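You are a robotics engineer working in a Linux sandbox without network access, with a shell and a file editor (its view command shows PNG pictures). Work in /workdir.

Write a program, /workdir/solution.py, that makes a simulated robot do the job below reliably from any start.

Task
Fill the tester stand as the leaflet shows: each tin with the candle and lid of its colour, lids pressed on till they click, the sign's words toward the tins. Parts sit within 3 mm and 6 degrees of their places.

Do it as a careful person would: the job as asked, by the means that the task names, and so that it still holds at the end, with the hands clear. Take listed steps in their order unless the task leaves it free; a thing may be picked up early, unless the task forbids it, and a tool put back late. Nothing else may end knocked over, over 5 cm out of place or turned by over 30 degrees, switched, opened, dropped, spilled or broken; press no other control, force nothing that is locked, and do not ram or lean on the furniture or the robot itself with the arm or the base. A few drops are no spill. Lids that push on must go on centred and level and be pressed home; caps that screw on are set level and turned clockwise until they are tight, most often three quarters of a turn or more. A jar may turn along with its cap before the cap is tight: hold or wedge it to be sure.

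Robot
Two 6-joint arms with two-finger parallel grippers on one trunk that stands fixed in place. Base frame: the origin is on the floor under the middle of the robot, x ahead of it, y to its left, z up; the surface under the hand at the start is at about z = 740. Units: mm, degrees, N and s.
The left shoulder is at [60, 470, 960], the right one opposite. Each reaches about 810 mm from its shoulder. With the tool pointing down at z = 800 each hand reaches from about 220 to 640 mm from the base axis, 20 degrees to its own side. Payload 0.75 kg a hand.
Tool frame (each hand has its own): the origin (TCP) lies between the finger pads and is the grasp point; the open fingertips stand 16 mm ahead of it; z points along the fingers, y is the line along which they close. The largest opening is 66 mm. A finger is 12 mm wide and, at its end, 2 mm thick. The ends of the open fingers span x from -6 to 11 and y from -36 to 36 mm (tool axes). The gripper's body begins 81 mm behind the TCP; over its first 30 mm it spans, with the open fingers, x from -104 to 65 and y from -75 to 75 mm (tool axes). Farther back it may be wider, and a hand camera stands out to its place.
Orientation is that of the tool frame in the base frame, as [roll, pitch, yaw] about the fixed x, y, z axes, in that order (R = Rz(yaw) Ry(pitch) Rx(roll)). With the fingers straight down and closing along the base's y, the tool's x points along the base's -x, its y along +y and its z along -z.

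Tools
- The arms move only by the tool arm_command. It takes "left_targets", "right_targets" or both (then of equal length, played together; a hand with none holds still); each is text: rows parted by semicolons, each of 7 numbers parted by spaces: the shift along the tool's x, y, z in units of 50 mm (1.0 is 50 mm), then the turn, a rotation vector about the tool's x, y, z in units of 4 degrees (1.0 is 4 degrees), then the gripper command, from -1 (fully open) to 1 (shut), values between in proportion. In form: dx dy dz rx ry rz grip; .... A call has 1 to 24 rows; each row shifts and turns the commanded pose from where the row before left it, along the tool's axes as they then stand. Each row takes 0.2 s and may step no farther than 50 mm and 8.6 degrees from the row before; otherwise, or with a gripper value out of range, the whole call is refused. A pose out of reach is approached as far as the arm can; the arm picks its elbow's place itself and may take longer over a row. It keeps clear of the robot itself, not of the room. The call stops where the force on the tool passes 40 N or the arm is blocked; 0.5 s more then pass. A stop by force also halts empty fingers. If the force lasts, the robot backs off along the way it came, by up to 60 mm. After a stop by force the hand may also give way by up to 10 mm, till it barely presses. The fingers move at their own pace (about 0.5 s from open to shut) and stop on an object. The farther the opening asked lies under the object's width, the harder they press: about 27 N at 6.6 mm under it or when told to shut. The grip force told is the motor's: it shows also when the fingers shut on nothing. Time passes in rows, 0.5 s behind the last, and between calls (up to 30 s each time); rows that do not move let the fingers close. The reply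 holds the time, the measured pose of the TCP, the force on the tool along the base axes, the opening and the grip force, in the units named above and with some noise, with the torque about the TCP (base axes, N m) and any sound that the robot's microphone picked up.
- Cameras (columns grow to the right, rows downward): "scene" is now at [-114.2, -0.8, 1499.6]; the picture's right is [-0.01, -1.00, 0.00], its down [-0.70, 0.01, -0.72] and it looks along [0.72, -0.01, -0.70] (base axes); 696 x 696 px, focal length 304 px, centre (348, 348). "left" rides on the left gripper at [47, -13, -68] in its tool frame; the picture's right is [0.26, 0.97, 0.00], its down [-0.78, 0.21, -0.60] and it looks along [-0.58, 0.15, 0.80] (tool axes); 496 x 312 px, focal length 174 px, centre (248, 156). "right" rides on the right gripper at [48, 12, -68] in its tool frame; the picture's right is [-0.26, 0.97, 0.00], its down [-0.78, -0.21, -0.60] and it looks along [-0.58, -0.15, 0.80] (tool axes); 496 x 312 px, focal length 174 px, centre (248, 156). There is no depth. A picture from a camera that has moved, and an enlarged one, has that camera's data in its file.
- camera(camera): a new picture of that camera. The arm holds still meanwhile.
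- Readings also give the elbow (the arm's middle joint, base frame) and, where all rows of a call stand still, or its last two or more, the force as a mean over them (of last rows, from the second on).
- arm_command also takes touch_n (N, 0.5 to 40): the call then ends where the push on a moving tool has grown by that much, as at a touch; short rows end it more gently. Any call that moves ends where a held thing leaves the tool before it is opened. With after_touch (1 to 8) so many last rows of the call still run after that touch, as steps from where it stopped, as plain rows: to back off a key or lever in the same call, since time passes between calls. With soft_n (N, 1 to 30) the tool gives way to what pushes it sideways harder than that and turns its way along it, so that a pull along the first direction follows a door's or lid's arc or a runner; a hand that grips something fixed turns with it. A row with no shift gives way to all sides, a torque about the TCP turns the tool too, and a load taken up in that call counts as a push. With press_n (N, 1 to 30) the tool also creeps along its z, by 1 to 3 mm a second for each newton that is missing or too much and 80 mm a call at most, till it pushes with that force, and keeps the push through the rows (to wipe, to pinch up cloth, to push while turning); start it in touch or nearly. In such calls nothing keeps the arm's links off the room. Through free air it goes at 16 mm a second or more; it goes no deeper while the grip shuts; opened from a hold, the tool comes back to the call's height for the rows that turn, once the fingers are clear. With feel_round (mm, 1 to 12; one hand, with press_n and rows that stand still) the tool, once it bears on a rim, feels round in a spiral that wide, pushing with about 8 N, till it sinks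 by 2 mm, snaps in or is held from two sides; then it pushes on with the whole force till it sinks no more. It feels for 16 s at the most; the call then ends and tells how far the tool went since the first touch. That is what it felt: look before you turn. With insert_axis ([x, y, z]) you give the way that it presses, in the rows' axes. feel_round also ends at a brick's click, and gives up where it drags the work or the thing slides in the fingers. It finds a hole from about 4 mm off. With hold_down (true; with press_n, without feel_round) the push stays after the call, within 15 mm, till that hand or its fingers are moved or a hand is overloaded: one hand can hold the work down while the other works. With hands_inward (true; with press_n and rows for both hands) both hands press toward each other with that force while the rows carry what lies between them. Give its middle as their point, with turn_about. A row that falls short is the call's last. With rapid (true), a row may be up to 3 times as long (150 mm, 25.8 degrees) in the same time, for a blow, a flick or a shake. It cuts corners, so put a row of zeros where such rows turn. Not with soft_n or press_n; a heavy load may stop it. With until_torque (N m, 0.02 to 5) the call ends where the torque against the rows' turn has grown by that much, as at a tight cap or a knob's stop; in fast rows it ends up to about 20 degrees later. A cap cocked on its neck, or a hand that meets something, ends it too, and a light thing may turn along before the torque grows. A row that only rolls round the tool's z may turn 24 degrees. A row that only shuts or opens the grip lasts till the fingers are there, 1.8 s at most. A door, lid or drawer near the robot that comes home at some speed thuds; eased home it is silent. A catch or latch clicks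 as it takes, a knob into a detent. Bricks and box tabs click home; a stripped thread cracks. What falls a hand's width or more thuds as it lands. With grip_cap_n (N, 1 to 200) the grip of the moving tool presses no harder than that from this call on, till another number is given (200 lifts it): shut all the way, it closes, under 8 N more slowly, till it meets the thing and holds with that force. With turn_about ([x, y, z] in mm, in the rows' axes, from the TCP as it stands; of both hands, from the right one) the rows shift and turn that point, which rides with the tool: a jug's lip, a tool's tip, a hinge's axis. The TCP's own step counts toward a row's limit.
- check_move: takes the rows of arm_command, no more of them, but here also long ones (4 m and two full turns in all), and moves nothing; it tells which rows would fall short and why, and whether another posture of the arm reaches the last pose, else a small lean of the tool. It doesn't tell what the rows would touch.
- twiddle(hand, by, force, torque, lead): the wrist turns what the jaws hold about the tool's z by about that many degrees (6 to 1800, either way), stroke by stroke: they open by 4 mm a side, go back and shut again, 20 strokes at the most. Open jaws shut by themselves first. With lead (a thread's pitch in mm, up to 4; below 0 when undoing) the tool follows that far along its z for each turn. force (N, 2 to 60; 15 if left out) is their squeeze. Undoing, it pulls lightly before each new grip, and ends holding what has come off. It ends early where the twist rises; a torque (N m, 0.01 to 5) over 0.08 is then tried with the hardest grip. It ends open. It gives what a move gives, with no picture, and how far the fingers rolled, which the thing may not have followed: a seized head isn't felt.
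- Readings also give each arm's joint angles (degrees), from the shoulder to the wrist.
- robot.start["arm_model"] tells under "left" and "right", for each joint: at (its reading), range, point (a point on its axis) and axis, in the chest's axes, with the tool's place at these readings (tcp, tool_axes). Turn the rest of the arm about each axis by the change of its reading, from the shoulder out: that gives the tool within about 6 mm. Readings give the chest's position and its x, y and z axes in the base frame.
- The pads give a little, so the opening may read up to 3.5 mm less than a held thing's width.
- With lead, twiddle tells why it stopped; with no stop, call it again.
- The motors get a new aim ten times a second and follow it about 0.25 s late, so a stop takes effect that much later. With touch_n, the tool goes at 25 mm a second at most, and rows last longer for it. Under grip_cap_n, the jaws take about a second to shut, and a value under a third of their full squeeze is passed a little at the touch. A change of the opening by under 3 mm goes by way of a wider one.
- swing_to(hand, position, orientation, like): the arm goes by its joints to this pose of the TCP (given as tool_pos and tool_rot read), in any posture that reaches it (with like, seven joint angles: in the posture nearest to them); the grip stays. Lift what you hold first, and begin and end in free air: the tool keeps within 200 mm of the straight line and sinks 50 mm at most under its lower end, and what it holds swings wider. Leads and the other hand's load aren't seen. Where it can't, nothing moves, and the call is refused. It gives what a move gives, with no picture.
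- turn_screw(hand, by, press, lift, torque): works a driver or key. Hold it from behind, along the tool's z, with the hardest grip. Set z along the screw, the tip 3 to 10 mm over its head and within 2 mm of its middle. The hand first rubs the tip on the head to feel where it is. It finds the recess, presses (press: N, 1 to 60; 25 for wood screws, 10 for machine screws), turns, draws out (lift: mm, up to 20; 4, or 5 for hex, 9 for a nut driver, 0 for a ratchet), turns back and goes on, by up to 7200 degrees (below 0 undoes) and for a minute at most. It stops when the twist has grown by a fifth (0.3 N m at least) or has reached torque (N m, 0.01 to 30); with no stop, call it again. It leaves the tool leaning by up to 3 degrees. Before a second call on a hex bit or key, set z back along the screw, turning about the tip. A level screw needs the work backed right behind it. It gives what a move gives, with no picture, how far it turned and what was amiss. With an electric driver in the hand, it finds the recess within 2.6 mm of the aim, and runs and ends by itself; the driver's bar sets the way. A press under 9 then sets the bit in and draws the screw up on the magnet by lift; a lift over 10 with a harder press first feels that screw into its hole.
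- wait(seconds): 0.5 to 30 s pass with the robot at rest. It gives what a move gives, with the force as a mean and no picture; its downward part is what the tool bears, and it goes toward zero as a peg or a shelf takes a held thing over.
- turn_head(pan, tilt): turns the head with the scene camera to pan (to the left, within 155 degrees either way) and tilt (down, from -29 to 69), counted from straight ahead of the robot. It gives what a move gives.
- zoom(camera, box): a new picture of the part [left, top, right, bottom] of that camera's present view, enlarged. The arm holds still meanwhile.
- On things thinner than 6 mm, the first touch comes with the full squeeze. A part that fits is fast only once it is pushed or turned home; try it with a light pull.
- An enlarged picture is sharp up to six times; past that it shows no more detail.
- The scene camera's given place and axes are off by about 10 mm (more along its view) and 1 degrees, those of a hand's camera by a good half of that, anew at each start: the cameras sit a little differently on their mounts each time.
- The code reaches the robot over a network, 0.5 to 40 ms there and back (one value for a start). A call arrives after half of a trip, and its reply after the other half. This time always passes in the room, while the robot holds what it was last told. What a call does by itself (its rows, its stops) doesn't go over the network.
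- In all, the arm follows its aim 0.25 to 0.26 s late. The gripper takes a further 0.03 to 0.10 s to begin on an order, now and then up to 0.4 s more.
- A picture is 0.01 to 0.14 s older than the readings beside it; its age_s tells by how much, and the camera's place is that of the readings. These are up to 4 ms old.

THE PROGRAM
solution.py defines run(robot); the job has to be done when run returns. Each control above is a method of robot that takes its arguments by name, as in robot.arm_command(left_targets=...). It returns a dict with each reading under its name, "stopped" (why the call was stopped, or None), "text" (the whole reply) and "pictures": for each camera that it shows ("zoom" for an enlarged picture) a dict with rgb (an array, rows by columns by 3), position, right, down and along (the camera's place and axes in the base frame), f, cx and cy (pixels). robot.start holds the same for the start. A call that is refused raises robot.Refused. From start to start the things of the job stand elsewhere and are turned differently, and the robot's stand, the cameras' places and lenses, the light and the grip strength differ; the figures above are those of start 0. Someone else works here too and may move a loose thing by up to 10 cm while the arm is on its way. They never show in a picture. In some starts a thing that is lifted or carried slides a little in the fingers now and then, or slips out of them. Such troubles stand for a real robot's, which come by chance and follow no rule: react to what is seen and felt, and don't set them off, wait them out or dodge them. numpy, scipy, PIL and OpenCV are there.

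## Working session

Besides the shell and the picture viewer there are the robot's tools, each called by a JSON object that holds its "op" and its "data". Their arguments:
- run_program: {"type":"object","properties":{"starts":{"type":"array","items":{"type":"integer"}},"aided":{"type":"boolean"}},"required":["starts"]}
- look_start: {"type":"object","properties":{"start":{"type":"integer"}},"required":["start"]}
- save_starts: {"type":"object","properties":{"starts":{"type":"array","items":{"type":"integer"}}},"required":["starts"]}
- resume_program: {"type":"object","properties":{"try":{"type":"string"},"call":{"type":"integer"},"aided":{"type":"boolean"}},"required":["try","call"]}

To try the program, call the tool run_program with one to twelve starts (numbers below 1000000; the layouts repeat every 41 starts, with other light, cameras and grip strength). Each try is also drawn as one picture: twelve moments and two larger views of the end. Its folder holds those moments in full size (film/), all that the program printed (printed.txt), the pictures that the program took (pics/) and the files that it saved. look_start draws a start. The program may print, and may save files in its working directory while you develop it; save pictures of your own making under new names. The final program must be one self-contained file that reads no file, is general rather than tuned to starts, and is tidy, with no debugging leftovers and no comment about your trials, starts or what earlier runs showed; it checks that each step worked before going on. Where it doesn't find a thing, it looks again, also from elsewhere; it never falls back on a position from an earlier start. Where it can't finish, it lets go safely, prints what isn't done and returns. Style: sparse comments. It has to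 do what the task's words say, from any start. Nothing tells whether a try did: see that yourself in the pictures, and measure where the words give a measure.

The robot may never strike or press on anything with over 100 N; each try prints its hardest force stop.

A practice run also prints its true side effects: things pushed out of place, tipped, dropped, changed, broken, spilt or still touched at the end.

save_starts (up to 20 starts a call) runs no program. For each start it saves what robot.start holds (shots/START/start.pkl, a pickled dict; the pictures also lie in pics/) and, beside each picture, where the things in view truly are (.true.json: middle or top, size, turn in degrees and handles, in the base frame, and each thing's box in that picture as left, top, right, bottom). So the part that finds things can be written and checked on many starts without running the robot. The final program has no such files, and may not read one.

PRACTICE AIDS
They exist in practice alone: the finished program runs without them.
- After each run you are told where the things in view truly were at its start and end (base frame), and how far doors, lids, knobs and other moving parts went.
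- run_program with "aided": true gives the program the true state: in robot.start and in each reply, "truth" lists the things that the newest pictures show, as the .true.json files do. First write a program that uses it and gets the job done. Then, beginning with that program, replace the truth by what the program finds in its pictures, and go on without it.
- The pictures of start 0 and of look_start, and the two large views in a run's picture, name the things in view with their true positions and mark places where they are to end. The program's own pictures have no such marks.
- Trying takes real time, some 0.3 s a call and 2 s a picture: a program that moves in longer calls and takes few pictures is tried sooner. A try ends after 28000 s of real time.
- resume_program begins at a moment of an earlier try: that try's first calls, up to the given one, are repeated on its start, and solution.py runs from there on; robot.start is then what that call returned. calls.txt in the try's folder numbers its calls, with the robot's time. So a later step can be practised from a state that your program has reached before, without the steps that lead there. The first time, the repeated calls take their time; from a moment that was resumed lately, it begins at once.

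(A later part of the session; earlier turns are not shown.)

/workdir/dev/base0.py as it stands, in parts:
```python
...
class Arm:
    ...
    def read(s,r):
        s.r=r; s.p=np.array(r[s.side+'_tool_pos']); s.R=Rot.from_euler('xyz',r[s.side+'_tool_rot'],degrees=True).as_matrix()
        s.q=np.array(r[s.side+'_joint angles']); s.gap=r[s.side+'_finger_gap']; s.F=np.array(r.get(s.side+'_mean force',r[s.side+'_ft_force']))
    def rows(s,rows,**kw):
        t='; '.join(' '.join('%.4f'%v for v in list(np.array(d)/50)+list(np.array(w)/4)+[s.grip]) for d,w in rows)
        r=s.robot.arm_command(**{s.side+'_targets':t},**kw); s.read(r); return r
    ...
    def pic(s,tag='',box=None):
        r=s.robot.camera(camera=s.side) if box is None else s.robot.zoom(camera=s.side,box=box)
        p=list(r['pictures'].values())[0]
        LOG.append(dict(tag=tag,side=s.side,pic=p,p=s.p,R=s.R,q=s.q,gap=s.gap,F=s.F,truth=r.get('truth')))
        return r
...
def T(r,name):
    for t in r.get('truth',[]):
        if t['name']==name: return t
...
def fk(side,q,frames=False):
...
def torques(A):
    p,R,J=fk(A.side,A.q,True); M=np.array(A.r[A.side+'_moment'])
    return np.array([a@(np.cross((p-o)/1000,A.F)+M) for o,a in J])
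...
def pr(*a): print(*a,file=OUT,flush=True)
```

```bash
cd /workdir; cat dev/base0.py > solution.py; cat >> solution.py <<'EOF'
import re
def run(robot):
    A=Arm(robot,'right')
    for q0 in ([40,45,0,55,0,45,0],[40,20,0,100,0,45,0]):
        q0=np.array(q0,float)
        p,R=fk('right',q0)
        r=robot.swing_to(hand='right',position=list(p),orientation=list(Rot.from_matrix(R).as_euler('xyz',degrees=True)),like=list(q0)); A.read(r)
        z=0
        for dz,n,m in ((0,1,1),(3,12,1),(0,2,1),(-3,12,1),(10,3,1),(0,1,20),(-10,3,1),(1,3,10),(-1,3,10),(40,1,1),(-40,1,1)):
            for k in range(n):
                A.rows([(R.T@[0,0,dz],np.zeros(3))]*m); z+=dz*m
                d=R.T@[0,0,2000]/50
                t=robot.check_move(right_targets='%f %f %f 0 0 0 -1'%tuple(d))['text']
                pr('%.1f'%A.r['clock'],z,A.p-p,(A.q-q0)[[1,3,5]],torques(A)[[1,2,4]].round(1),A.F[2],re.findall(r'short by ([\d.]+)',t))
EOF
```

```text
(no output)
```

{"op": "run_program", "data": {"starts": [19], "aided": true}}

```text
start 19: the program crashed; ended at 2 s after 3 calls; force stops 0; side effects: none; picture: runs/006_start19/film.png
truly, at the start (base frame, mm): tester stand middle [490.0, -20.0, 761.0], turned -90.0 degrees; pink tester tin middle [590.0, 133.0, 767.0], turned 17.0 degrees; pink tester candle middle [327.0, 267.0, 762.0], turned -174.0 degrees; purple tester tin middle [460.0, 199.0, 767.0], turned -24.0 degrees; purple tester candle middle [506.0, 388.0, 755.0], turned -149.0 degrees; green tester tin middle [339.0, 151.0, 767.0], turned -89.0 degrees; green tester candle middle [295.0, 68.0, 755.0], turned -136.0 degrees; scent sign middle [415.0, -188.0, 786.0], turned -90.0 degrees; pink tester lid middle [367.0, -310.0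, 755.0], turned -99.0 degrees; purple tester lid middle [371.0, -31.0, 755.0], turned 37.0 degrees; green tester lid middle [338.0, -192.0, 755.0], turned 121.0 degrees; grey kit board middle [465.0, -20.0, 752.0], turned -90.0 degrees
truly, at the end (base frame, mm): tester stand middle [490.0, -20.0, 761.0], turned -90.0 degrees; pink tester tin middle [590.0, 133.0, 767.0], turned 17.0 degrees; pink tester candle middle [327.0, 267.0, 762.0], turned -174.0 degrees; purple tester tin middle [460.0, 199.0, 767.0], turned -24.0 degrees; purple tester candle middle [506.0, 388.0, 755.0], turned -149.0 degrees; green tester tin middle [339.0, 151.0, 767.0], turned -89.0 degrees; green tester candle middle [295.0, 68.0, 755.0], turned -136.0 degrees; scent sign middle [415.0, -188.0, 786.0], turned -90.0 degrees; pink tester lid middle [367.0, -310.0, 755.0], turned -99.0 degrees; purple tester lid middle [371.0, -31.0, 755.0], turned 37.0 degrees; green tester lid middle [338.0, -192.0, 755.0], turned 121.0 degrees; grey kit board middle [465.0, -20.0, 752.0], turned -90.0 degrees; tester stand leaflet middle [771.0, -73.0, 873.0], turned -95.0 degrees
Traceback (most recent call last):
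  File "solution.py", line 71, in run
    t=robot.check_move(right_targets='%f %f %f 0 0 0 -1'%tuple(d))['text']
      ~~~~~~~~~~~~~~~~^^^^^^^^^^^^^^^^^^^^^^^^^^^^^^^^^^^^^^^^^^^^
Refused: -32.766082 is not a number from -30 to 30
```

```bash
cd /workdir; cat runs/006_start19/out.txt | tr -s ' ' | tr -d "[]'" | tr -s ' '
```

```text
(no output)
```

```bash
cd /workdir; sed -i 's/\[0,0,2000\]/[0,0,600]/' solution.py
```

```text
(no output)
```

{"op": "run_program", "data": {"starts": [19], "aided": true}}

```text
start 19: the program ran to its end; ended at 94 s after 170 calls; force stops 0; side effects: none; picture: runs/007_start19/film.png
truly, at the start (base frame, mm): tester stand middle [490.0, -20.0, 761.0], turned -90.0 degrees; pink tester tin middle [590.0, 133.0, 767.0], turned 17.0 degrees; pink tester candle middle [327.0, 267.0, 762.0], turned -174.0 degrees; purple tester tin middle [460.0, 199.0, 767.0], turned -24.0 degrees; purple tester candle middle [506.0, 388.0, 755.0], turned -149.0 degrees; green tester tin middle [339.0, 151.0, 767.0], turned -89.0 degrees; green tester candle middle [295.0, 68.0, 755.0], turned -136.0 degrees; scent sign middle [415.0, -188.0, 786.0], turned -90.0 degrees; pink tester lid middle [367.0, -310.0, 755.0], turned -99.0 degrees; purple tester lid middle [371.0, -31.0, 755.0], turned 37.0 degrees; green tester lid middle [338.0, -192.0, 755.0], turned 121.0 degrees; grey kit board middle [465.0, -20.0, 752.0], turned -90.0 degrees
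truly, at the end (base frame, mm): tester stand middle [490.0, -20.0, 761.0], turned -90.0 degrees; pink tester tin middle [590.0, 133.0, 767.0], turned 17.0 degrees; pink tester candle middle [327.0, 267.0, 762.0], turned -174.0 degrees; purple tester tin middle [460.0, 199.0, 767.0], turned -24.0 degrees; purple tester candle middle [506.0, 388.0, 755.0], turned -149.0 degrees; green tester tin middle [339.0, 151.0, 767.0], turned -89.0 degrees; green tester candle middle [295.0, 68.0, 755.0], turned -136.0 degrees; scent sign middle [415.0, -188.0, 786.0], turned -90.0 degrees; pink tester lid middle [367.0, -310.0, 755.0], turned -99.0 degrees; purple tester lid middle [371.0, -31.0, 755.0], turned 37.0 degrees; green tester lid middle [338.0, -192.0, 755.0], turned 121.0 degrees; grey kit board middle [465.0, -20.0, 752.0], turned -90.0 degrees; tester stand leaflet middle [771.0, -73.0, 873.0], turned -95.0 degrees
```

```bash
cd /workdir; cat runs/007_start19/out.txt | tr -s ' ' | tr -d "[]'" | tr -s ' '
```

```text
2.3 0 -4.84 -0.97 -10.71 0.3 0.9 0.2 0.4 1.8 1.4 0.27 463.0
3.0 3 -4.24 -0.57 -9.31 0.4 0.7 0.3 0.8 1.9 1.3 -0.7 466.0
3.8 6 -3.94 -0.47 -7.91 0.4 0.3 0.7 1.1 2.2 1.4 -1.2 469.0
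4.5 9 -4.04 -0.87 -6.41 0.4 0. 1.2 1.3 2.3 1.4 -1.5 472.0
5.2 12 -4.34 -1.17 -5.61 0.4 -0.3 1.7 1.3 2.2 1.3 -1.6 474.0
5.9 15 -4.34 -1.37 -4.91 0.4 -0.5 2. 0.8 1.4 0.9 -1.0 477.0
6.7 18 -4.24 -1.17 -2.31 0.4 -1. 2.5 1.3 1.9 1.1 -1.7 480.0
7.4 21 -4.24 -1.27 -1.61 0.4 -1.2 2.9 1.1 1.7 1. -1.4 483.0
8.1 24 -4.04 -1.37 1.29 0.4 -1.8 3.6 1.2 1.8 1.1 -1.6 486.0
8.9 27 -3.54 -1.27 3.89 0.4 -2.3 4.1 1.3 1.8 1. -1.8 488.0
9.6 30 -3.84 -1.27 6.69 0.4 -2.8 4.8 0.8 1.5 0.9 -1.1 493.0
10.3 33 -3.94 -1.57 8.09 0.4 -3.2 5.3 1.1 1.5 0.8 -1.6 495.0
11.1 36 -3.44 -1.17 11.49 0.4 -3.8 5.8 0.9 0.8 0.4 -1.4 497.0
11.8 36 -3.34 -1.17 11.69 0.3 -3.8 5.8 0.3 -0. -0.2 -0.59 497.0
12.5 36 -3.24 -1.17 11.79 0.3 -3.8 5.8 0.3 -0. -0.1 -0.51 497.0
13.2 33 -3.24 -1.17 11.89 0.3 -3.8 5.8 -0. -0.2 -0.1 0.2 495.0
14.0 30 -2.24 -0.37 12.69 0.3 -3.8 5.3 -1.2 -1.6 -0.9 1.8 493.0
14.7 27 -1.94 -0.17 11.39 0.3 -3.5 4.9 -0.9 -1.6 -1. 1.3 488.0
15.4 24 -2.14 -0.37 7.29 0.3 -2.7 4.1 -1.9 -2.1 -1. 2.8 486.0
16.2 21 -2.14 -0.17 6.49 0.3 -2.5 3.8 -1.3 -1.5 -0.7 2.0 483.0
16.9 18 -2.34 -0.57 5.09 0.3 -2.2 3.5 -1.4 -1.2 -0.5 2.1 480.0
17.6 15 -1.24 0.03 4.99 0.3 -2.1 3. -1.1 -1.3 -0.6 1.6 478.0
18.4 12 -1.44 -0.07 2.59 0.4 -1.6 2.5 -1.4 -1. -0.3 2.2 475.0
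19.1 9 -1.64 -0.27 0.79 0.4 -1.3 2. -1.4 -1.3 -0.6 2.1 472.0
19.8 6 -1.64 -0.07 -1.61 0.4 -0.8 1.5 -1.9 -1.5 -0.5 3.0 469.0
20.5 3 -1.74 -0.27 -4.01 0.4 -0.3 0.8 -1.5 -1.1 -0.4 2.3 466.0
21.3 0 -1.64 -0.27 -5.81 0.4 0. 0.3 -1.5 -1.1 -0.3 2.4 461.0
22.0 10 -3.14 -1.87 -6.11 0.4 -0.2 1.5 0.9 2. 1.3 -0.9 472.0
22.7 20 -2.84 -1.77 0.59 0.4 -1.6 3.1 1.5 2.2 1.3 -1.9 483.0
23.5 30 -3.34 -2.17 4.79 0.4 -2.6 4.6 1.4 1.8 1. -1.9 492.0
28.0 30 -2.84 -1.87 6.39 0.4 -2.8 4.7 1.2 1.5 0.8 -1.79 492.0
28.7 20 -1.34 -0.67 6.49 0.4 -2.5 3.7 -0.5 -1. -0.6 0.7 481.0
29.4 10 -1.94 -1.17 -1.61 0.4 -1. 2. -0.8 -1.1 -0.6 1.1 472.0
30.2 0 -1.34 -0.77 -5.31 0.4 -0.1 0.5 -1.2 -1.2 -0.5 1.8 463.0
32.7 10 -2.64 -1.77 -5.71 0.6 -0.7 1.8 1. 2. 1.3 -1.1 474.0
35.2 20 -2.34 -1.67 0.79 0.6 -2.1 3.5 1.5 2.1 1.2 -2.0 485.0
37.8 30 -1.94 -1.57 7.69 0.6 -3.4 5. 0.6 0.9 0.5 -0.9 495.0
40.3 20 -1.44 -0.77 4.19 0.6 -2.5 3.6 -1. -1.5 -0.9 1.3 483.0
42.8 10 -1.34 -1.17 -2.11 0.6 -1.2 2. -0.9 -1.2 -0.7 1.3 472.0
45.4 0 -0.84 -0.47 -6.31 0.7 -0.3 0.6 -1. -0.8 -0.2 1.6 463.0
46.1 40 -3.24 -2.87 7.19 0.6 -3.6 6. 1.6 1.5 0.7 -2.4 499.0
46.8 0 -1.84 -1.27 -8.61 0.7 0. 0.6 -1.3 -1.2 -0.5 1.9 463.0
49.1 0 -2.29 -2.65 -18.91 2.4 -0.2 0.2 0.2 -1.6 -1.1 -1.68 272.0
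49.9 3 -2.29 -3.05 -16.21 2. -0.1 0.4 0.8 -1.1 -1.1 -3.1 275.0
50.6 6 -3.69 -4.25 -15.21 1.9 -0.1 1. 1. -0. -0.4 -2.7 277.0
51.3 9 -4.69 -5.15 -12.91 1.5 -0.2 1.6 1.2 0.7 0. -2.9 280.0
52.1 12 -4.79 -5.35 -11.11 1.4 -0.3 2. 1. 0.5 -0.1 -2.5 283.0
52.8 15 -4.89 -5.25 -8.11 1. -0.4 2.4 1.9 1.2 0.1 -4.3 286.0
53.5 18 -5.09 -5.45 -5.21 0.7 -0.6 2.9 1. 0.5 -0.1 -2.5 289.0
54.2 21 -4.79 -4.75 -2.61 0.6 -1. 3.4 1.1 0.8 0. -2.6 292.0
55.0 24 -4.59 -4.85 0.59 0.3 -1.2 3.9 1. 0.6 -0. -2.5 295.0
55.7 27 -4.19 -4.25 3.79 0.1 -1.5 4.4 1.5 1. 0.1 -3.4 299.0
56.4 30 -4.89 -4.75 6.69 -0.3 -1.6 4.8 1.2 0.8 0. -2.8 302.0
57.2 33 -4.59 -4.55 9.59 -0.4 -1.9 5.4 1.4 0.9 0. -3.3 304.0
57.9 36 -4.29 -4.55 12.89 -0.7 -2.2 5.9 1.4 0.9 0. -3.2 308.0
58.6 36 -4.19 -4.45 13.19 -0.7 -2.2 6. 1.5 0.9 0. -3.39 308.0
59.4 36 -4.39 -4.05 13.49 -0.8 -2.3 6. 1.3 0.6 -0.1 -3.09 308.0
60.1 33 -4.09 -3.75 13.79 -0.8 -2.3 5.9 0.9 -0.2 -0.3 -2.0 304.0
60.8 30 -2.49 -2.35 14.29 -0.8 -2.3 5.3 -0.3 -1.4 -0.8 0.2 301.0
61.5 27 -1.99 -1.85 13.89 -0.8 -2.1 4.8 -0.4 -1.6 -0.8 0.5 298.0
62.3 24 -1.49 -1.45 13.99 -0.8 -2. 4.5 -0.5 -1.3 -0.6 0.8 296.0
63.0 21 -0.99 -1.15 13.39 -0.8 -1.8 3.9 -1. -1.4 -0.5 2.0 292.0
63.7 18 -0.59 -0.85 12.09 -0.8 -1.6 3.4 -1. -1.4 -0.5 2.0 289.0
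64.5 15 -0.59 -0.75 11.29 -0.8 -1.3 2.9 -0.8 -1. -0.3 1.8 286.0
65.2 12 -0.29 -0.55 10.29 -0.8 -1.1 2.4 -1.1 -0.9 -0.2 2.5 283.0
65.9 9 -0.59 -0.55 7.49 -0.6 -0.8 1.9 -0.6 -0.5 -0. 1.6 280.0
66.7 6 -0.39 -0.35 3.69 -0.2 -0.6 1.3 -1. -0.8 -0.1 2.3 278.0
67.4 3 -0.09 0.15 1.19 0.1 -0.5 0.9 -1.1 -0.8 -0.1 2.5 275.0
68.1 0 -0.59 -0.25 -1.41 0.2 -0.1 0.4 -0.9 -0.8 -0.1 2.1 272.0
68.8 10 -2.99 -2.65 -1.61 0.2 -0.3 1.6 0.9 1.6 0.7 -1.5 281.0
69.6 20 -3.49 -3.25 1.59 0.2 -1.1 3.3 0.6 0.6 0.1 -1.5 291.0
70.3 30 -4.49 -3.85 6.79 -0.1 -1.8 5. 1.9 1.4 0.1 -4.4 301.0
74.8 30 -3.69 -3.35 9.29 -0.3 -2. 5.1 1.2 0.6 -0.1 -3.05 301.0
75.6 20 -0.69 -0.95 10.19 -0.3 -2. 4. -0. -1.2 -0.7 -0.3 291.0
76.3 10 -0.49 -0.45 6.69 -0.3 -1.1 2.2 -1. -1.3 -0.4 2.1 281.0
77.0 0 -0.09 -0.15 -1.31 0.3 -0.3 0.5 -0.5 -0.6 -0.1 1.1 271.0
79.6 10 -3.09 -2.85 -2.91 0.4 -0.3 1.7 1. 1.1 0.3 -2.2 282.0
82.1 20 -4.49 -3.95 -0.01 0.3 -1.1 3.5 1.4 1.1 0.1 -3.2 293.0
84.6 30 -3.59 -3.25 7.99 -0.1 -2.2 5.3 1.5 1.1 0.2 -3.4 304.0
87.2 20 -1.99 -1.85 7.29 -0.2 -1.7 3.9 -0.3 -1.3 -0.7 0.2 293.0
89.7 10 -1.09 -1.05 4.29 -0.2 -0.9 2.2 -0.5 -1.1 -0.5 1.0 282.0
92.2 0 -0.39 -0.35 -1.11 0.2 -0.2 0.4 -0.9 -1.2 -0.4 1.8 272.0
92.9 40 -4.89 -4.05 15.69 -1. -2.3 6.2 1.2 0.9 0.1 -2.7 311.0
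93.7 0 -1.09 -0.45 -1.41 0.2 -0.1 0.4 -0.5 -0.4 -0.1 1.2 272.0
```

```bash
cd /workdir; cat > dev/util.py <<'EOF'
import numpy as np, cv2, pickle, glob, json
np.set_printoptions(suppress=True,precision=2,linewidth=200)
def montage(ims,cols,path='/workdir/dev/m.png',size=None):
    if size is None: size=(max(i.shape[1] for i in ims),max(i.shape[0] for i in ims))
    w,h=size; rows=-(-len(ims)//cols); M=np.zeros((rows*h,cols*w,3),np.uint8)
    for k,im in enumerate(ims):
        if im.ndim==2: im=np.dstack([im]*3)
        s=min(w/im.shape[1],h/im.shape[0]); im=cv2.resize(np.ascontiguousarray(im).astype(np.uint8),(int(im.shape[1]*s),int(im.shape[0]*s)),interpolation=cv2.INTER_AREA if s<1 else cv2.INTER_CUBIC)
        M[k//cols*h:k//cols*h+im.shape[0],k%cols*w:k%cols*w+im.shape[1]]=im
    cv2.imwrite(path,M[...,::-1])
EOF
cd dev; python3 -c "
from util import *
L=pickle.load(open('../runs/004_start5/log.pkl','rb'))
H=[l for l in L if l['side']=='right']
ims=[l['pic']['rgb'] for l in H if l['tag']=='cal']
ims=[ims[i] for i in (0,1,2,4,5,6,8)]+[l['pic']['rgb'] for l in H if l['tag']=='fing']
montage(ims,3)
"
```

```text
(no output)
```

View /workdir/dev/m.png

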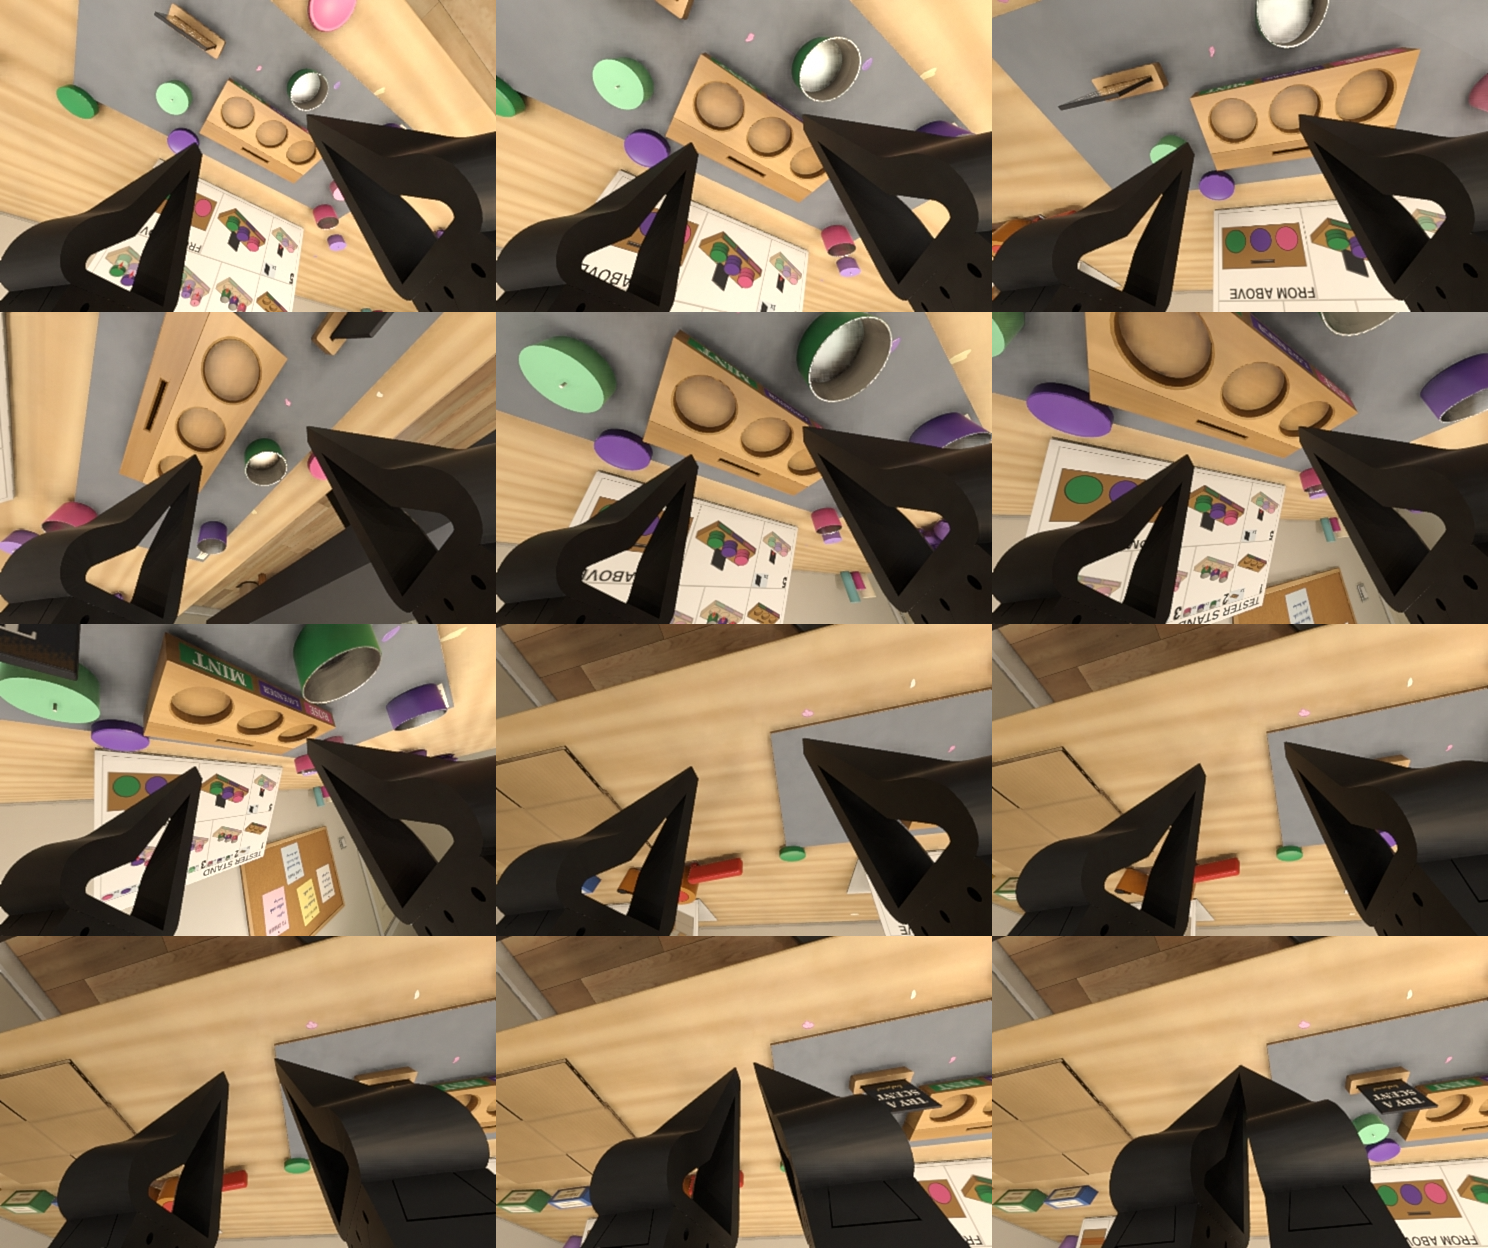

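```bash
cd /workdir/dev; cat > geo0.py <<'EOF'
from util import *
from scipy.spatial.transform import Rotation as Rot
from scipy.optimize import least_squares
def rv(v): return cv2.Rodrigues(np.radians(np.asarray(v,float)))[0]
def logr(R): return Rot.from_matrix(R).as_rotvec(degrees=True)
class Cam:
    def __init__(s,pic):
        s.rgb=pic['rgb']; s.p=np.array(pic['position'],float)
        U,_,V=np.linalg.svd(np.array([pic['right'],pic['down'],pic['along']]).T); s.R=U@V
        s.f=pic['f']; s.c=np.array([pic['cx'],pic['cy']])-0.5
        s.im=cv2.GaussianBlur(s.rgb.astype(np.float32),(0,0),0.6); s.p0=s.p.copy(); s.R0=s.R.copy()
    def proj(s,X,p=None,R=None):
        Y=(np.asarray(X,float)-(s.p if p is None else p))@(s.R if R is None else R); return s.f*Y[...,:2]/np.maximum(Y[...,2:],1e-3)+s.c
    def onz(s,u,z):
        d=np.c_[(np.atleast_2d(u)-s.c)/s.f,np.ones(len(np.atleast_2d(u)))]@s.R.T; return s.p+d*((z-s.p[2])/d[:,2:])
def line(a,b,n):
    a=np.array(a,float);b=np.array(b,float); t=(np.arange(n)+.5)/n; return a+t[:,None]*(b-a),np.tile((b-a)/np.linalg.norm(b-a),(n,1))
def circ(c,r,n):
    a=np.arange(n)*2*np.pi/n; return np.array(c)+r*np.c_[np.cos(a),np.sin(a),0*a],np.c_[-np.sin(a),np.cos(a),0*a]
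def cat(L): return np.vstack([l[0] for l in L]),np.vstack([l[1] for l in L])
def search(cam,X,Tn,W,thr=4):
    u=cam.proj(X); t=cam.proj(X+0.2*Tn)-u; t/=np.linalg.norm(t,axis=1,keepdims=True)+1e-9; n=np.c_[-t[:,1],t[:,0]]
    s=np.arange(-W-1,W+1.01,0.5); P=0
    for k in (-1,0,1):
        q=(u[:,None]+s[None,:,None]*n[:,None]+k*t[:,None]).astype(np.float32); P=P+cv2.remap(cam.im,q[...,0],q[...,1],cv2.INTER_LINEAR)/3
    g=np.linalg.norm(P[:,2:]-P[:,:-2],axis=2); s=s[1:-1]
    pk=(g[:,1:-1]>=g[:,:-2])&(g[:,1:-1]>g[:,2:])&(g[:,1:-1]>thr)
    sc=np.where(pk,g[:,1:-1]**.5*np.exp(-(s[1:-1]/W)**2),0); k=sc.argmax(1)+1; i=np.arange(len(u))
    a,b,c=g[i,k-1],g[i,k],g[i,k+1]; d=s[k]+0.25*(a-c)/np.minimum(a-2*b+c,-1e-6)
    h,w=cam.im.shape[:2]
    ok=(sc.max(1)>0)&(u[:,0]>W+2)&(u[:,0]<w-W-3)&(u[:,1]>W+2)&(u[:,1]<h-W-3)
    return u+d[:,None]*n,n,ok,P
def draw(cam,X,k=2,col=(255,0,0),im=None):
    if im is None: im=cv2.resize(cam.rgb,None,fx=k,fy=k,interpolation=cv2.INTER_CUBIC)
    for u in (cam.proj(X)+.5)*k-.5:
        if np.abs(u).max()<1e4: cv2.circle(im,(int(round(u[0])),int(round(u[1]))),1,col,-1)
    return im
def board(c,yaw,L=310,Wd=130,n=40):
    P=[(-L,-Wd,0),(L,-Wd,0),(L,Wd,0),(-L,Wd,0)]
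    X,Tn=cat([line(P[i],P[(i+1)%4],n) for i in range(4)]); R=rv([0,0,yaw]); return X@R.T+[c[0],c[1],749],Tn@R.T
def fitcam(cam,X,Tn,Ws,sp=10,sr=1.5,vis=None):
    for W in Ws:
        m,n,ok,P=search(cam,X,Tn,W)
        if vis is not None: ok&=vis(cam,X,P)
        p0,R0=cam.p,cam.R
        def res(x):
            p=p0+x[:3];R=rv(x[3:])@R0
            return np.r_[((cam.proj(X[ok],p,R)-m[ok])*n[ok]).sum(1),(p-cam.p0)/sp*.3,logr(R@cam.R0.T)/sr*.3]
        r=least_squares(res,np.zeros(6),loss='cauchy',f_scale=max(.3,W/6)); cam.p=p0+r.x[:3]; cam.R=rv(r.x[3:])@R0
    return r.fun[:-6],ok
def TT(l,name):
    return [t for t in l['truth'] if t['name']==name][0]
EOF
cat > t1.py <<'EOF'
from geo0 import *
for s in (5,19,2):
    L=pickle.load(open(f'../runs/004_start{s}/log.pkl','rb'))
    l=L[1]; cam=Cam(l['pic']); b=TT(l,'grey kit board')
    X,Tn=board(b['centre'],b['yaw'])
    r,ok=fitcam(cam,X,Tn,[20,20,10,5,3,2])
    print(s,cam.f,cam.p-cam.p0,logr(cam.R@cam.R0.T),ok.mean(),np.median(np.abs(r)))
    rr=np.full(160,np.nan); rr[ok]=r; print(rr.reshape(4,40)[:,::2].round(1))
    if s==5: im=draw(cam,X,2)[350:1050]
montage([im],1)
EOF
python3 t1.py
```

```text
Traceback (most recent call last):
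  File "/workdir/dev/t1.py", line 4, in <module>
    l=L[1]; cam=Cam(l['pic']); b=TT(l,'grey kit board')
                                 ~~^^^^^^^^^^^^^^^^^^^^
  File "/workdir/dev/geo0.py", line 52, in TT
    return [t for t in l['truth'] if t['name']==name][0]
           ~~~~~~~~~~~~~~~~~~~~~~~~~~~~~~~~~~~~~~~~~~^^^
IndexError: list index out of range
```

View /workdir/dev/m.png

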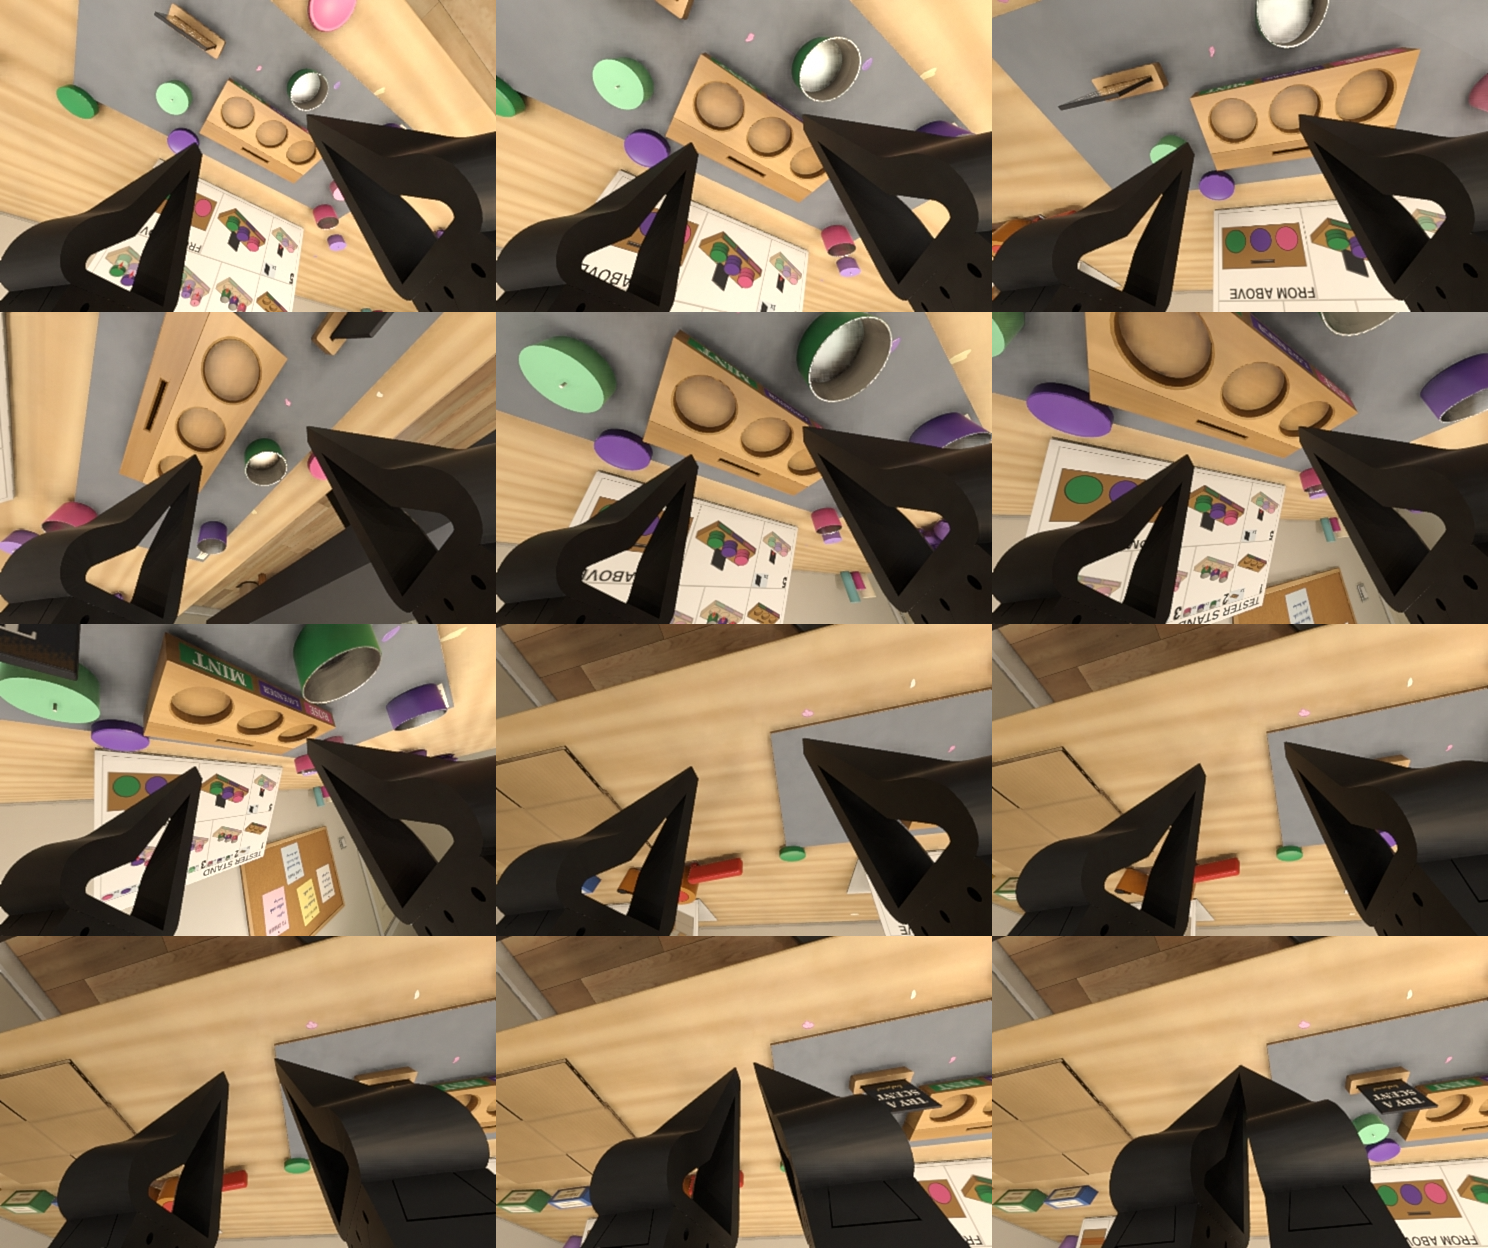

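```bash
cd /workdir/dev; cat >> util.py <<'EOF'
import os
if os.path.exists('/workdir/dev/m.png'): os.remove('/workdir/dev/m.png')
def truth(s):
    T={}
    for c in ('scene','left','right'):
        for x in json.load(open(f'/workdir/shots/{s%41}/pics/000_{c}.true.json'))['things']: T[x['name'].replace(' tester','')]=x
    return T
EOF
sed -i "s/TT(l,'grey kit board')/truth(s)['grey kit board']/" t1.py; python3 t1.py
```

```text
5 676.2 [ 18.08   6.17 -16.22] [0.29 0.49 0.4 ] 0.95625 0.10171756614385206
[[ 0.   0.2  0.2 -0.4 -0.1  0.1  0.2 -0.4 -0.1  0.1  0.4 -0.4  0.8  0.1 -0.4 -0.2  0.8  0.3 -0.4  0.9]
 [ 0.  -0.2 -0.  -0.1 -0.1 -0.  -0.   0.1 -0.1  0.2  0.   0.1  0.1 -0.   0.   0.  -0.  -0.1 -0.2  0.4]
 [-1.7  0.   0.  -0.  -0.3  nan  nan  0.1 -0.  -0.1 -0.4  0.3  0.1 -0.  -0.1 -0.4  0.   0.1 -0.1 -0.2]
 [ 0.1  0.   0.1  0.   0.  -0.   0.1 -0.2  0.1 -0.1  0.1  0.1 -0.1  0.1 -0.2 -0.   0.1 -0.1  0.   0.1]]
19 679.0 [-17.86  -0.49  17.81] [ 0.68  0.36 -0.17] 0.89375 0.09791796483688592
[[ nan  0.3 -0.3 -0.1  0.6  0.  -0.5  0.  -0.4  0.1 -0.5  0.8 -0.   1.   0.3  nan  nan  0.2  0.4 -0.2]
 [ 0.4  0.1  nan  nan  nan -0.5 -0.   0.2  0.  -0.2 -0.   0.  -0.  -0.2  0.1 -0.1  0.1  0.1  0.   0.1]
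 [-0.4  0.1 -0.1  0.2 -0.1  0.2  0.  -0.2  0.2 -0.1  0.   0.  -0.4  0.1  0.6  1.5 -0.  -0.3  0.  -0.2]
 [ 0.1  0.   0.1 -0.   0.   0.  -0.   0.   0.  -0.  -0.2  0.1  0.1 -0.  -0.1 -0.   0.   0.   nan  nan]]
2 671.5 [15.5  -2.93 19.84] [-0.08  1.83 -0.61] 0.93125 0.183414399336607
[[-2.1  0.3  0.2  0.1  0.1  0.2 -0.3 -0.4 -0.   nan  nan -0.  -0.5 -0.1 -0.2 -0.2  nan  nan -0.1 -0.1]
 [ 0.4 -0.4 -0.4 -0.3 -0.1 -0.1 -0.1  0.   0.1 -0.3 -0.   0.   0.1  0.4  0.5  0.7  0.2  0.4  0.6  0.9]
 [-0.2 -0.3 -0.2 -0.2 -0.1  0.1  0.1 -0.  -0.2 -0.1  0.  -0.1 -0.  -0.   nan  0.2 -0.1  0.  -0.  -0.1]
 [ 1.   0.9  0.9  0.9  0.7  0.6  0.5  0.2  0.1  0.1 -0.   0.1 -0.  -0.1 -0.4 -0.6 -0.8 -0.8 -1.   nan]]
```

```bash
cd /workdir/dev; cat > t2.py <<'EOF'
from geo0 import *
ims=[]
for s in (5,19,2):
    L=pickle.load(open(f'../runs/004_start{s}/log.pkl','rb'))
    cams=[Cam(l['pic']) for l in L[1:5]]; b=truth(s)['grey kit board']
    X,Tn=board(b['centre'],b['yaw'],n=150)
    c=cams[0]
    if s==2: c.p=c.p+[10,-3,12]; c.R=rv([0,1.3,-.6])@c.R
    fitcam(c,X,Tn,[20,20,10,5,3,2])
    x=np.zeros(8); p0,R0=c.p,c.R; f0=[k.f for k in cams]
    def app(x):
        for k,f in zip(cams,f0): k.p=p0+x[:3]; k.R=rv(x[3:6])@R0; k.f=f*(1+x[6]/100)
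    for W in (5,3,2,2):
        app(x); M=[search(k,X,Tn,W) for k in cams]
        def res(x):
            app(x); X2,_=board(b['centre'],b['yaw'],n=150)
            return np.concatenate([((k.proj(X2[ok])-m[ok])*n[ok]).sum(1) for k,(m,n,ok,P) in zip(cams,M)]+[x[7:]])
        r=least_squares(res,x,loss='cauchy',f_scale=.3); x=r.x
    app(x); print(s,c.p-c.p0,logr(c.R@c.R0.T),x[6:],np.median(np.abs(r.fun)))
    k=cams[3]; st=np.array(truth(s)['tester stand']['centre'])
    if s!=2:
      for z in (773,):
        gx,gy=np.meshgrid(np.arange(-115,115,1/8),np.arange(55,-75,-1/8))
        u=k.proj(np.stack([st[0]+gy,st[1]-gx,0*gx+z],-1)).astype(np.float32)
        im=cv2.remap(k.rgb,u[...,0],u[...,1],cv2.INTER_CUBIC)
        for a in range(-110,111,10):
            for bb in range(-70,51,10): cv2.circle(im,((a+115)*8,(55-bb)*8),1,(0,0,255),-1)
        ims.append(im)
montage(ims[:1],1)
EOF
python3 t2.py
```

```text
5 [ 21.43   6.96 -18.07] [0.25 0.55 0.39] [-0.38  0.  ] 0.1039008194580154
19 [-14.1   -0.26  15.89] [ 0.68  0.44 -0.19] [-0.4  0. ] 0.1128450414993069
2 [36.11 -7.98 -5.86] [ 0.38  1.71 -0.24] [-3.76  0.  ] 0.13693548005964112
```

View /workdir/dev/m.png

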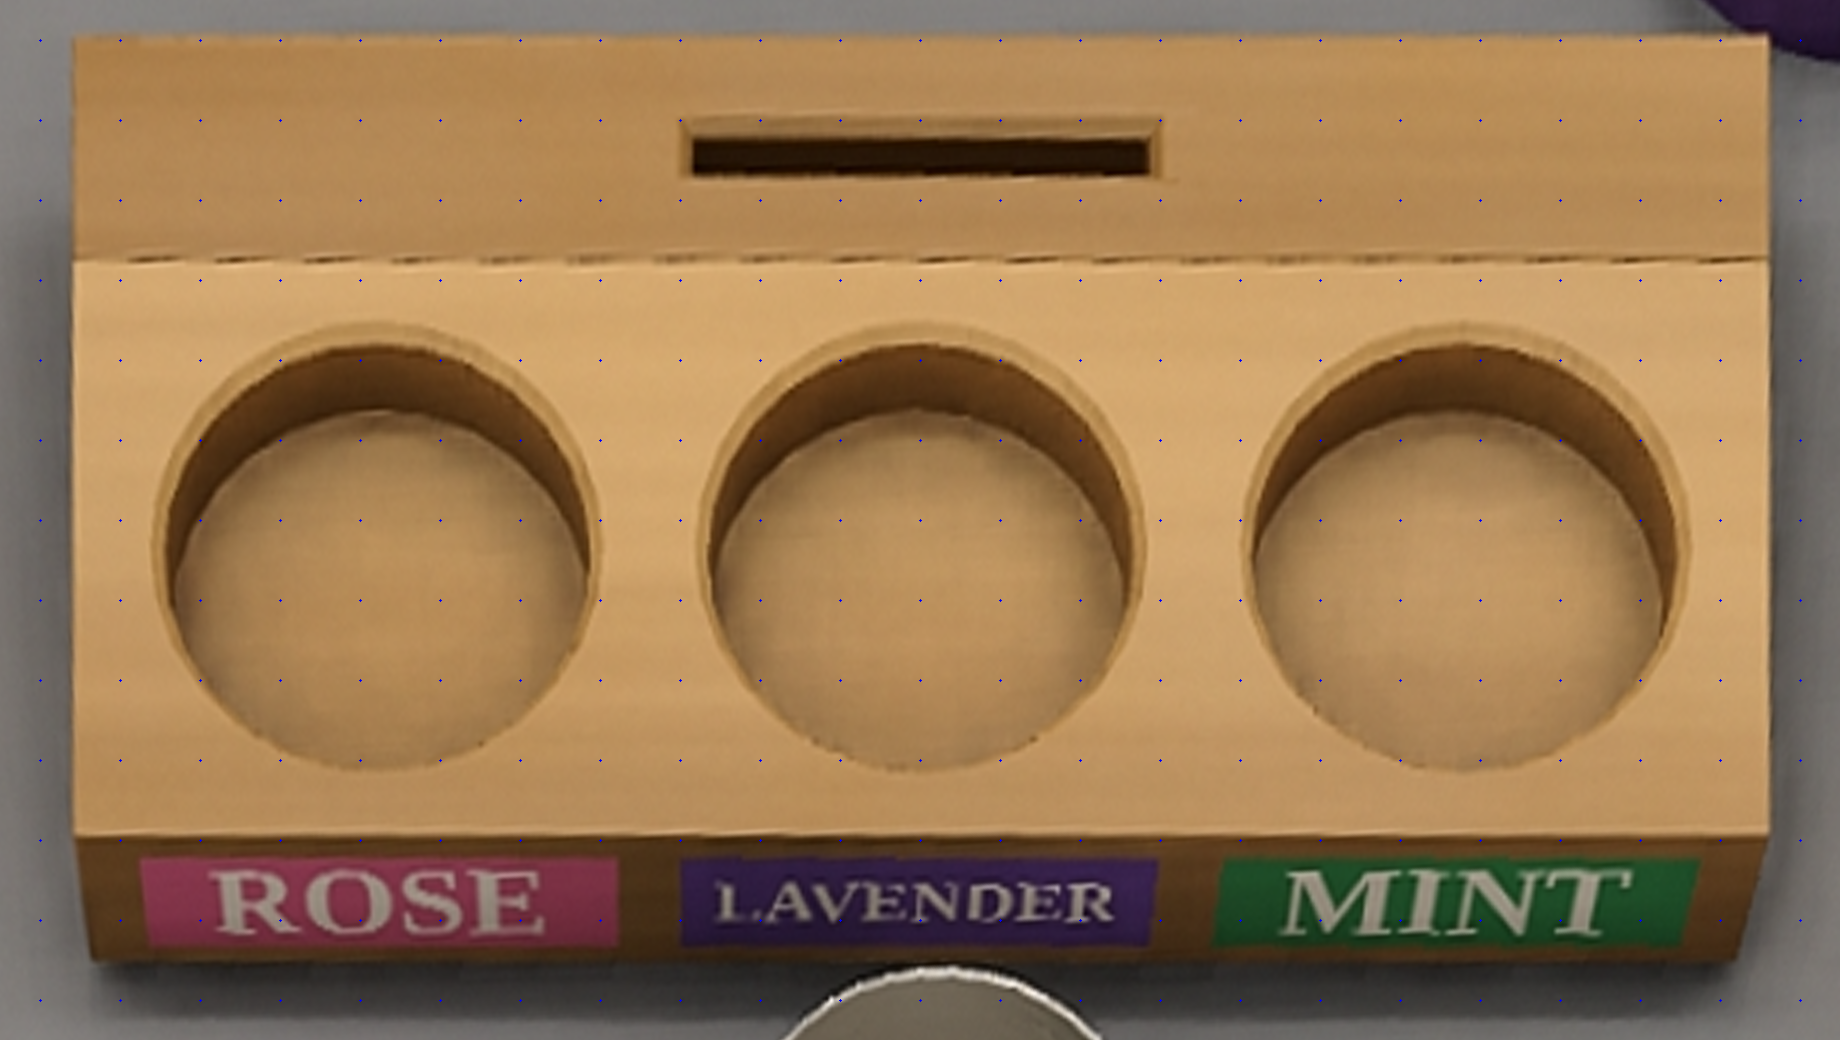

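```bash
cd /workdir/dev; cat > t3.py <<'EOF'
from geo0 import *
from collections import defaultdict
S=defaultdict(list); ims=[]
for s in range(31):
    d=pickle.load(open(f'../shots/{s}/start.pkl','rb'))
    for c in ('scene','left','right'):
        im=d['pictures'][c]['rgb']; hsv=cv2.cvtColor(cv2.blur(im,(3,3)).astype(np.float32)/255,cv2.COLOR_RGB2HSV)
        for t in json.load(open(f'../shots/{s}/pics/000_{c}.true.json'))['things']:
            n=t['name']
            if 'box' not in t: continue
            l,tp,r,b=t['box']
            if n.endswith(('candle','lid')) and r-l>8 and b-tp>8 and tp>0 and l>0:
                v=hsv[(tp+b)//2,(l+r)//2+2]
                if v[2]>.25: S[n].append(v)
            if 'board' in n:
                p=im[max(tp,0):b,max(l,0):r].reshape(-1,3).astype(float); h=hsv[max(tp,0):b,max(l,0):r].reshape(-1,3)
                m=(h[:,1]<.22)&(h[:,2]>.3)&(h[:,2]<.75)
                if m.sum()>1500: g=np.median(p[m],0); S['board '+c].append([g[0]/g[1],g[1],g[2]/g[1]])
                m=(h[:,1]>.3)&(h[:,0]>15)&(h[:,0]<50)
                if m.sum()>500: S['wood'].append(np.median(h[m],0))
        if c!='scene':
            S['finger'].append(np.percentile(im[230:300,440:490].max(2) if c=='right' else im[230:300,6:56].max(2),[50,90,99]))
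    if s in (8,9,12,13,16,22,25,27,28): ims.append(d['pictures']['left']['rgb'])
for k,v in S.items(): print(k,len(v),*np.percentile(v,[0,5,50,95,100],axis=0).T)
montage(ims,3)
EOF
python3 t3.py
```

```text
pink tester candle 69 [ 20.   336.73 349.01 354.91 356.31] [0.09 0.19 0.27 0.33 0.39] [0.27 0.82 0.97 1.   1.  ]
purple tester candle 72 [266.96 268.29 279.24 295.98 314.29] [0.21 0.22 0.28 0.31 0.32] [0.3  0.61 0.81 0.91 1.  ]
green tester candle 61 [ 97.24 105.48 121.3  133.17 141.36] [0.16 0.22 0.25 0.3  0.34] [0.48 0.64 0.82 0.98 1.  ]
pink tester lid 65 [336.38 338.56 342.62 347.32 348.93] [0.27 0.38 0.48 0.51 0.56] [0.66 0.79 0.91 1.   1.  ]
purple tester lid 66 [262.26 267.41 273.24 282.66 297.27] [0.25 0.28 0.45 0.49 0.5 ] [0.31 0.52 0.66 0.79 0.81]
green tester lid 61 [116.25 125.22 133.77 137.53 138.62] [0.28 0.34 0.51 0.55 0.58] [0.4  0.48 0.62 0.71 0.74]
board scene 31 [0.99 1.   1.02 1.05 1.06] [114.  119.5 132.  143.  163. ] [0.93 0.93 0.96 1.   1.01]
wood 93 [29.09 32.21 34.09 36.26 38.18] [0.34 0.36 0.4  0.45 0.46] [0.48 0.64 0.73 0.85 0.96]
board left 30 [0.97 0.99 1.02 1.06 1.07] [110.   113.6  131.5  148.85 160.  ] [0.91 0.93 0.97 1.02 1.03]
finger 62 [ 9.   11.53 27.   41.9  62.  ] [ 14.    21.05  46.   229.59 255.  ] [ 27.    30.05 205.5  254.95 255.  ]
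board right 31 [0.98 0.99 1.01 1.06 1.09] [ 95.  115.  137.  151.5 159. ] [0.93 0.95 0.98 1.   1.01]
```

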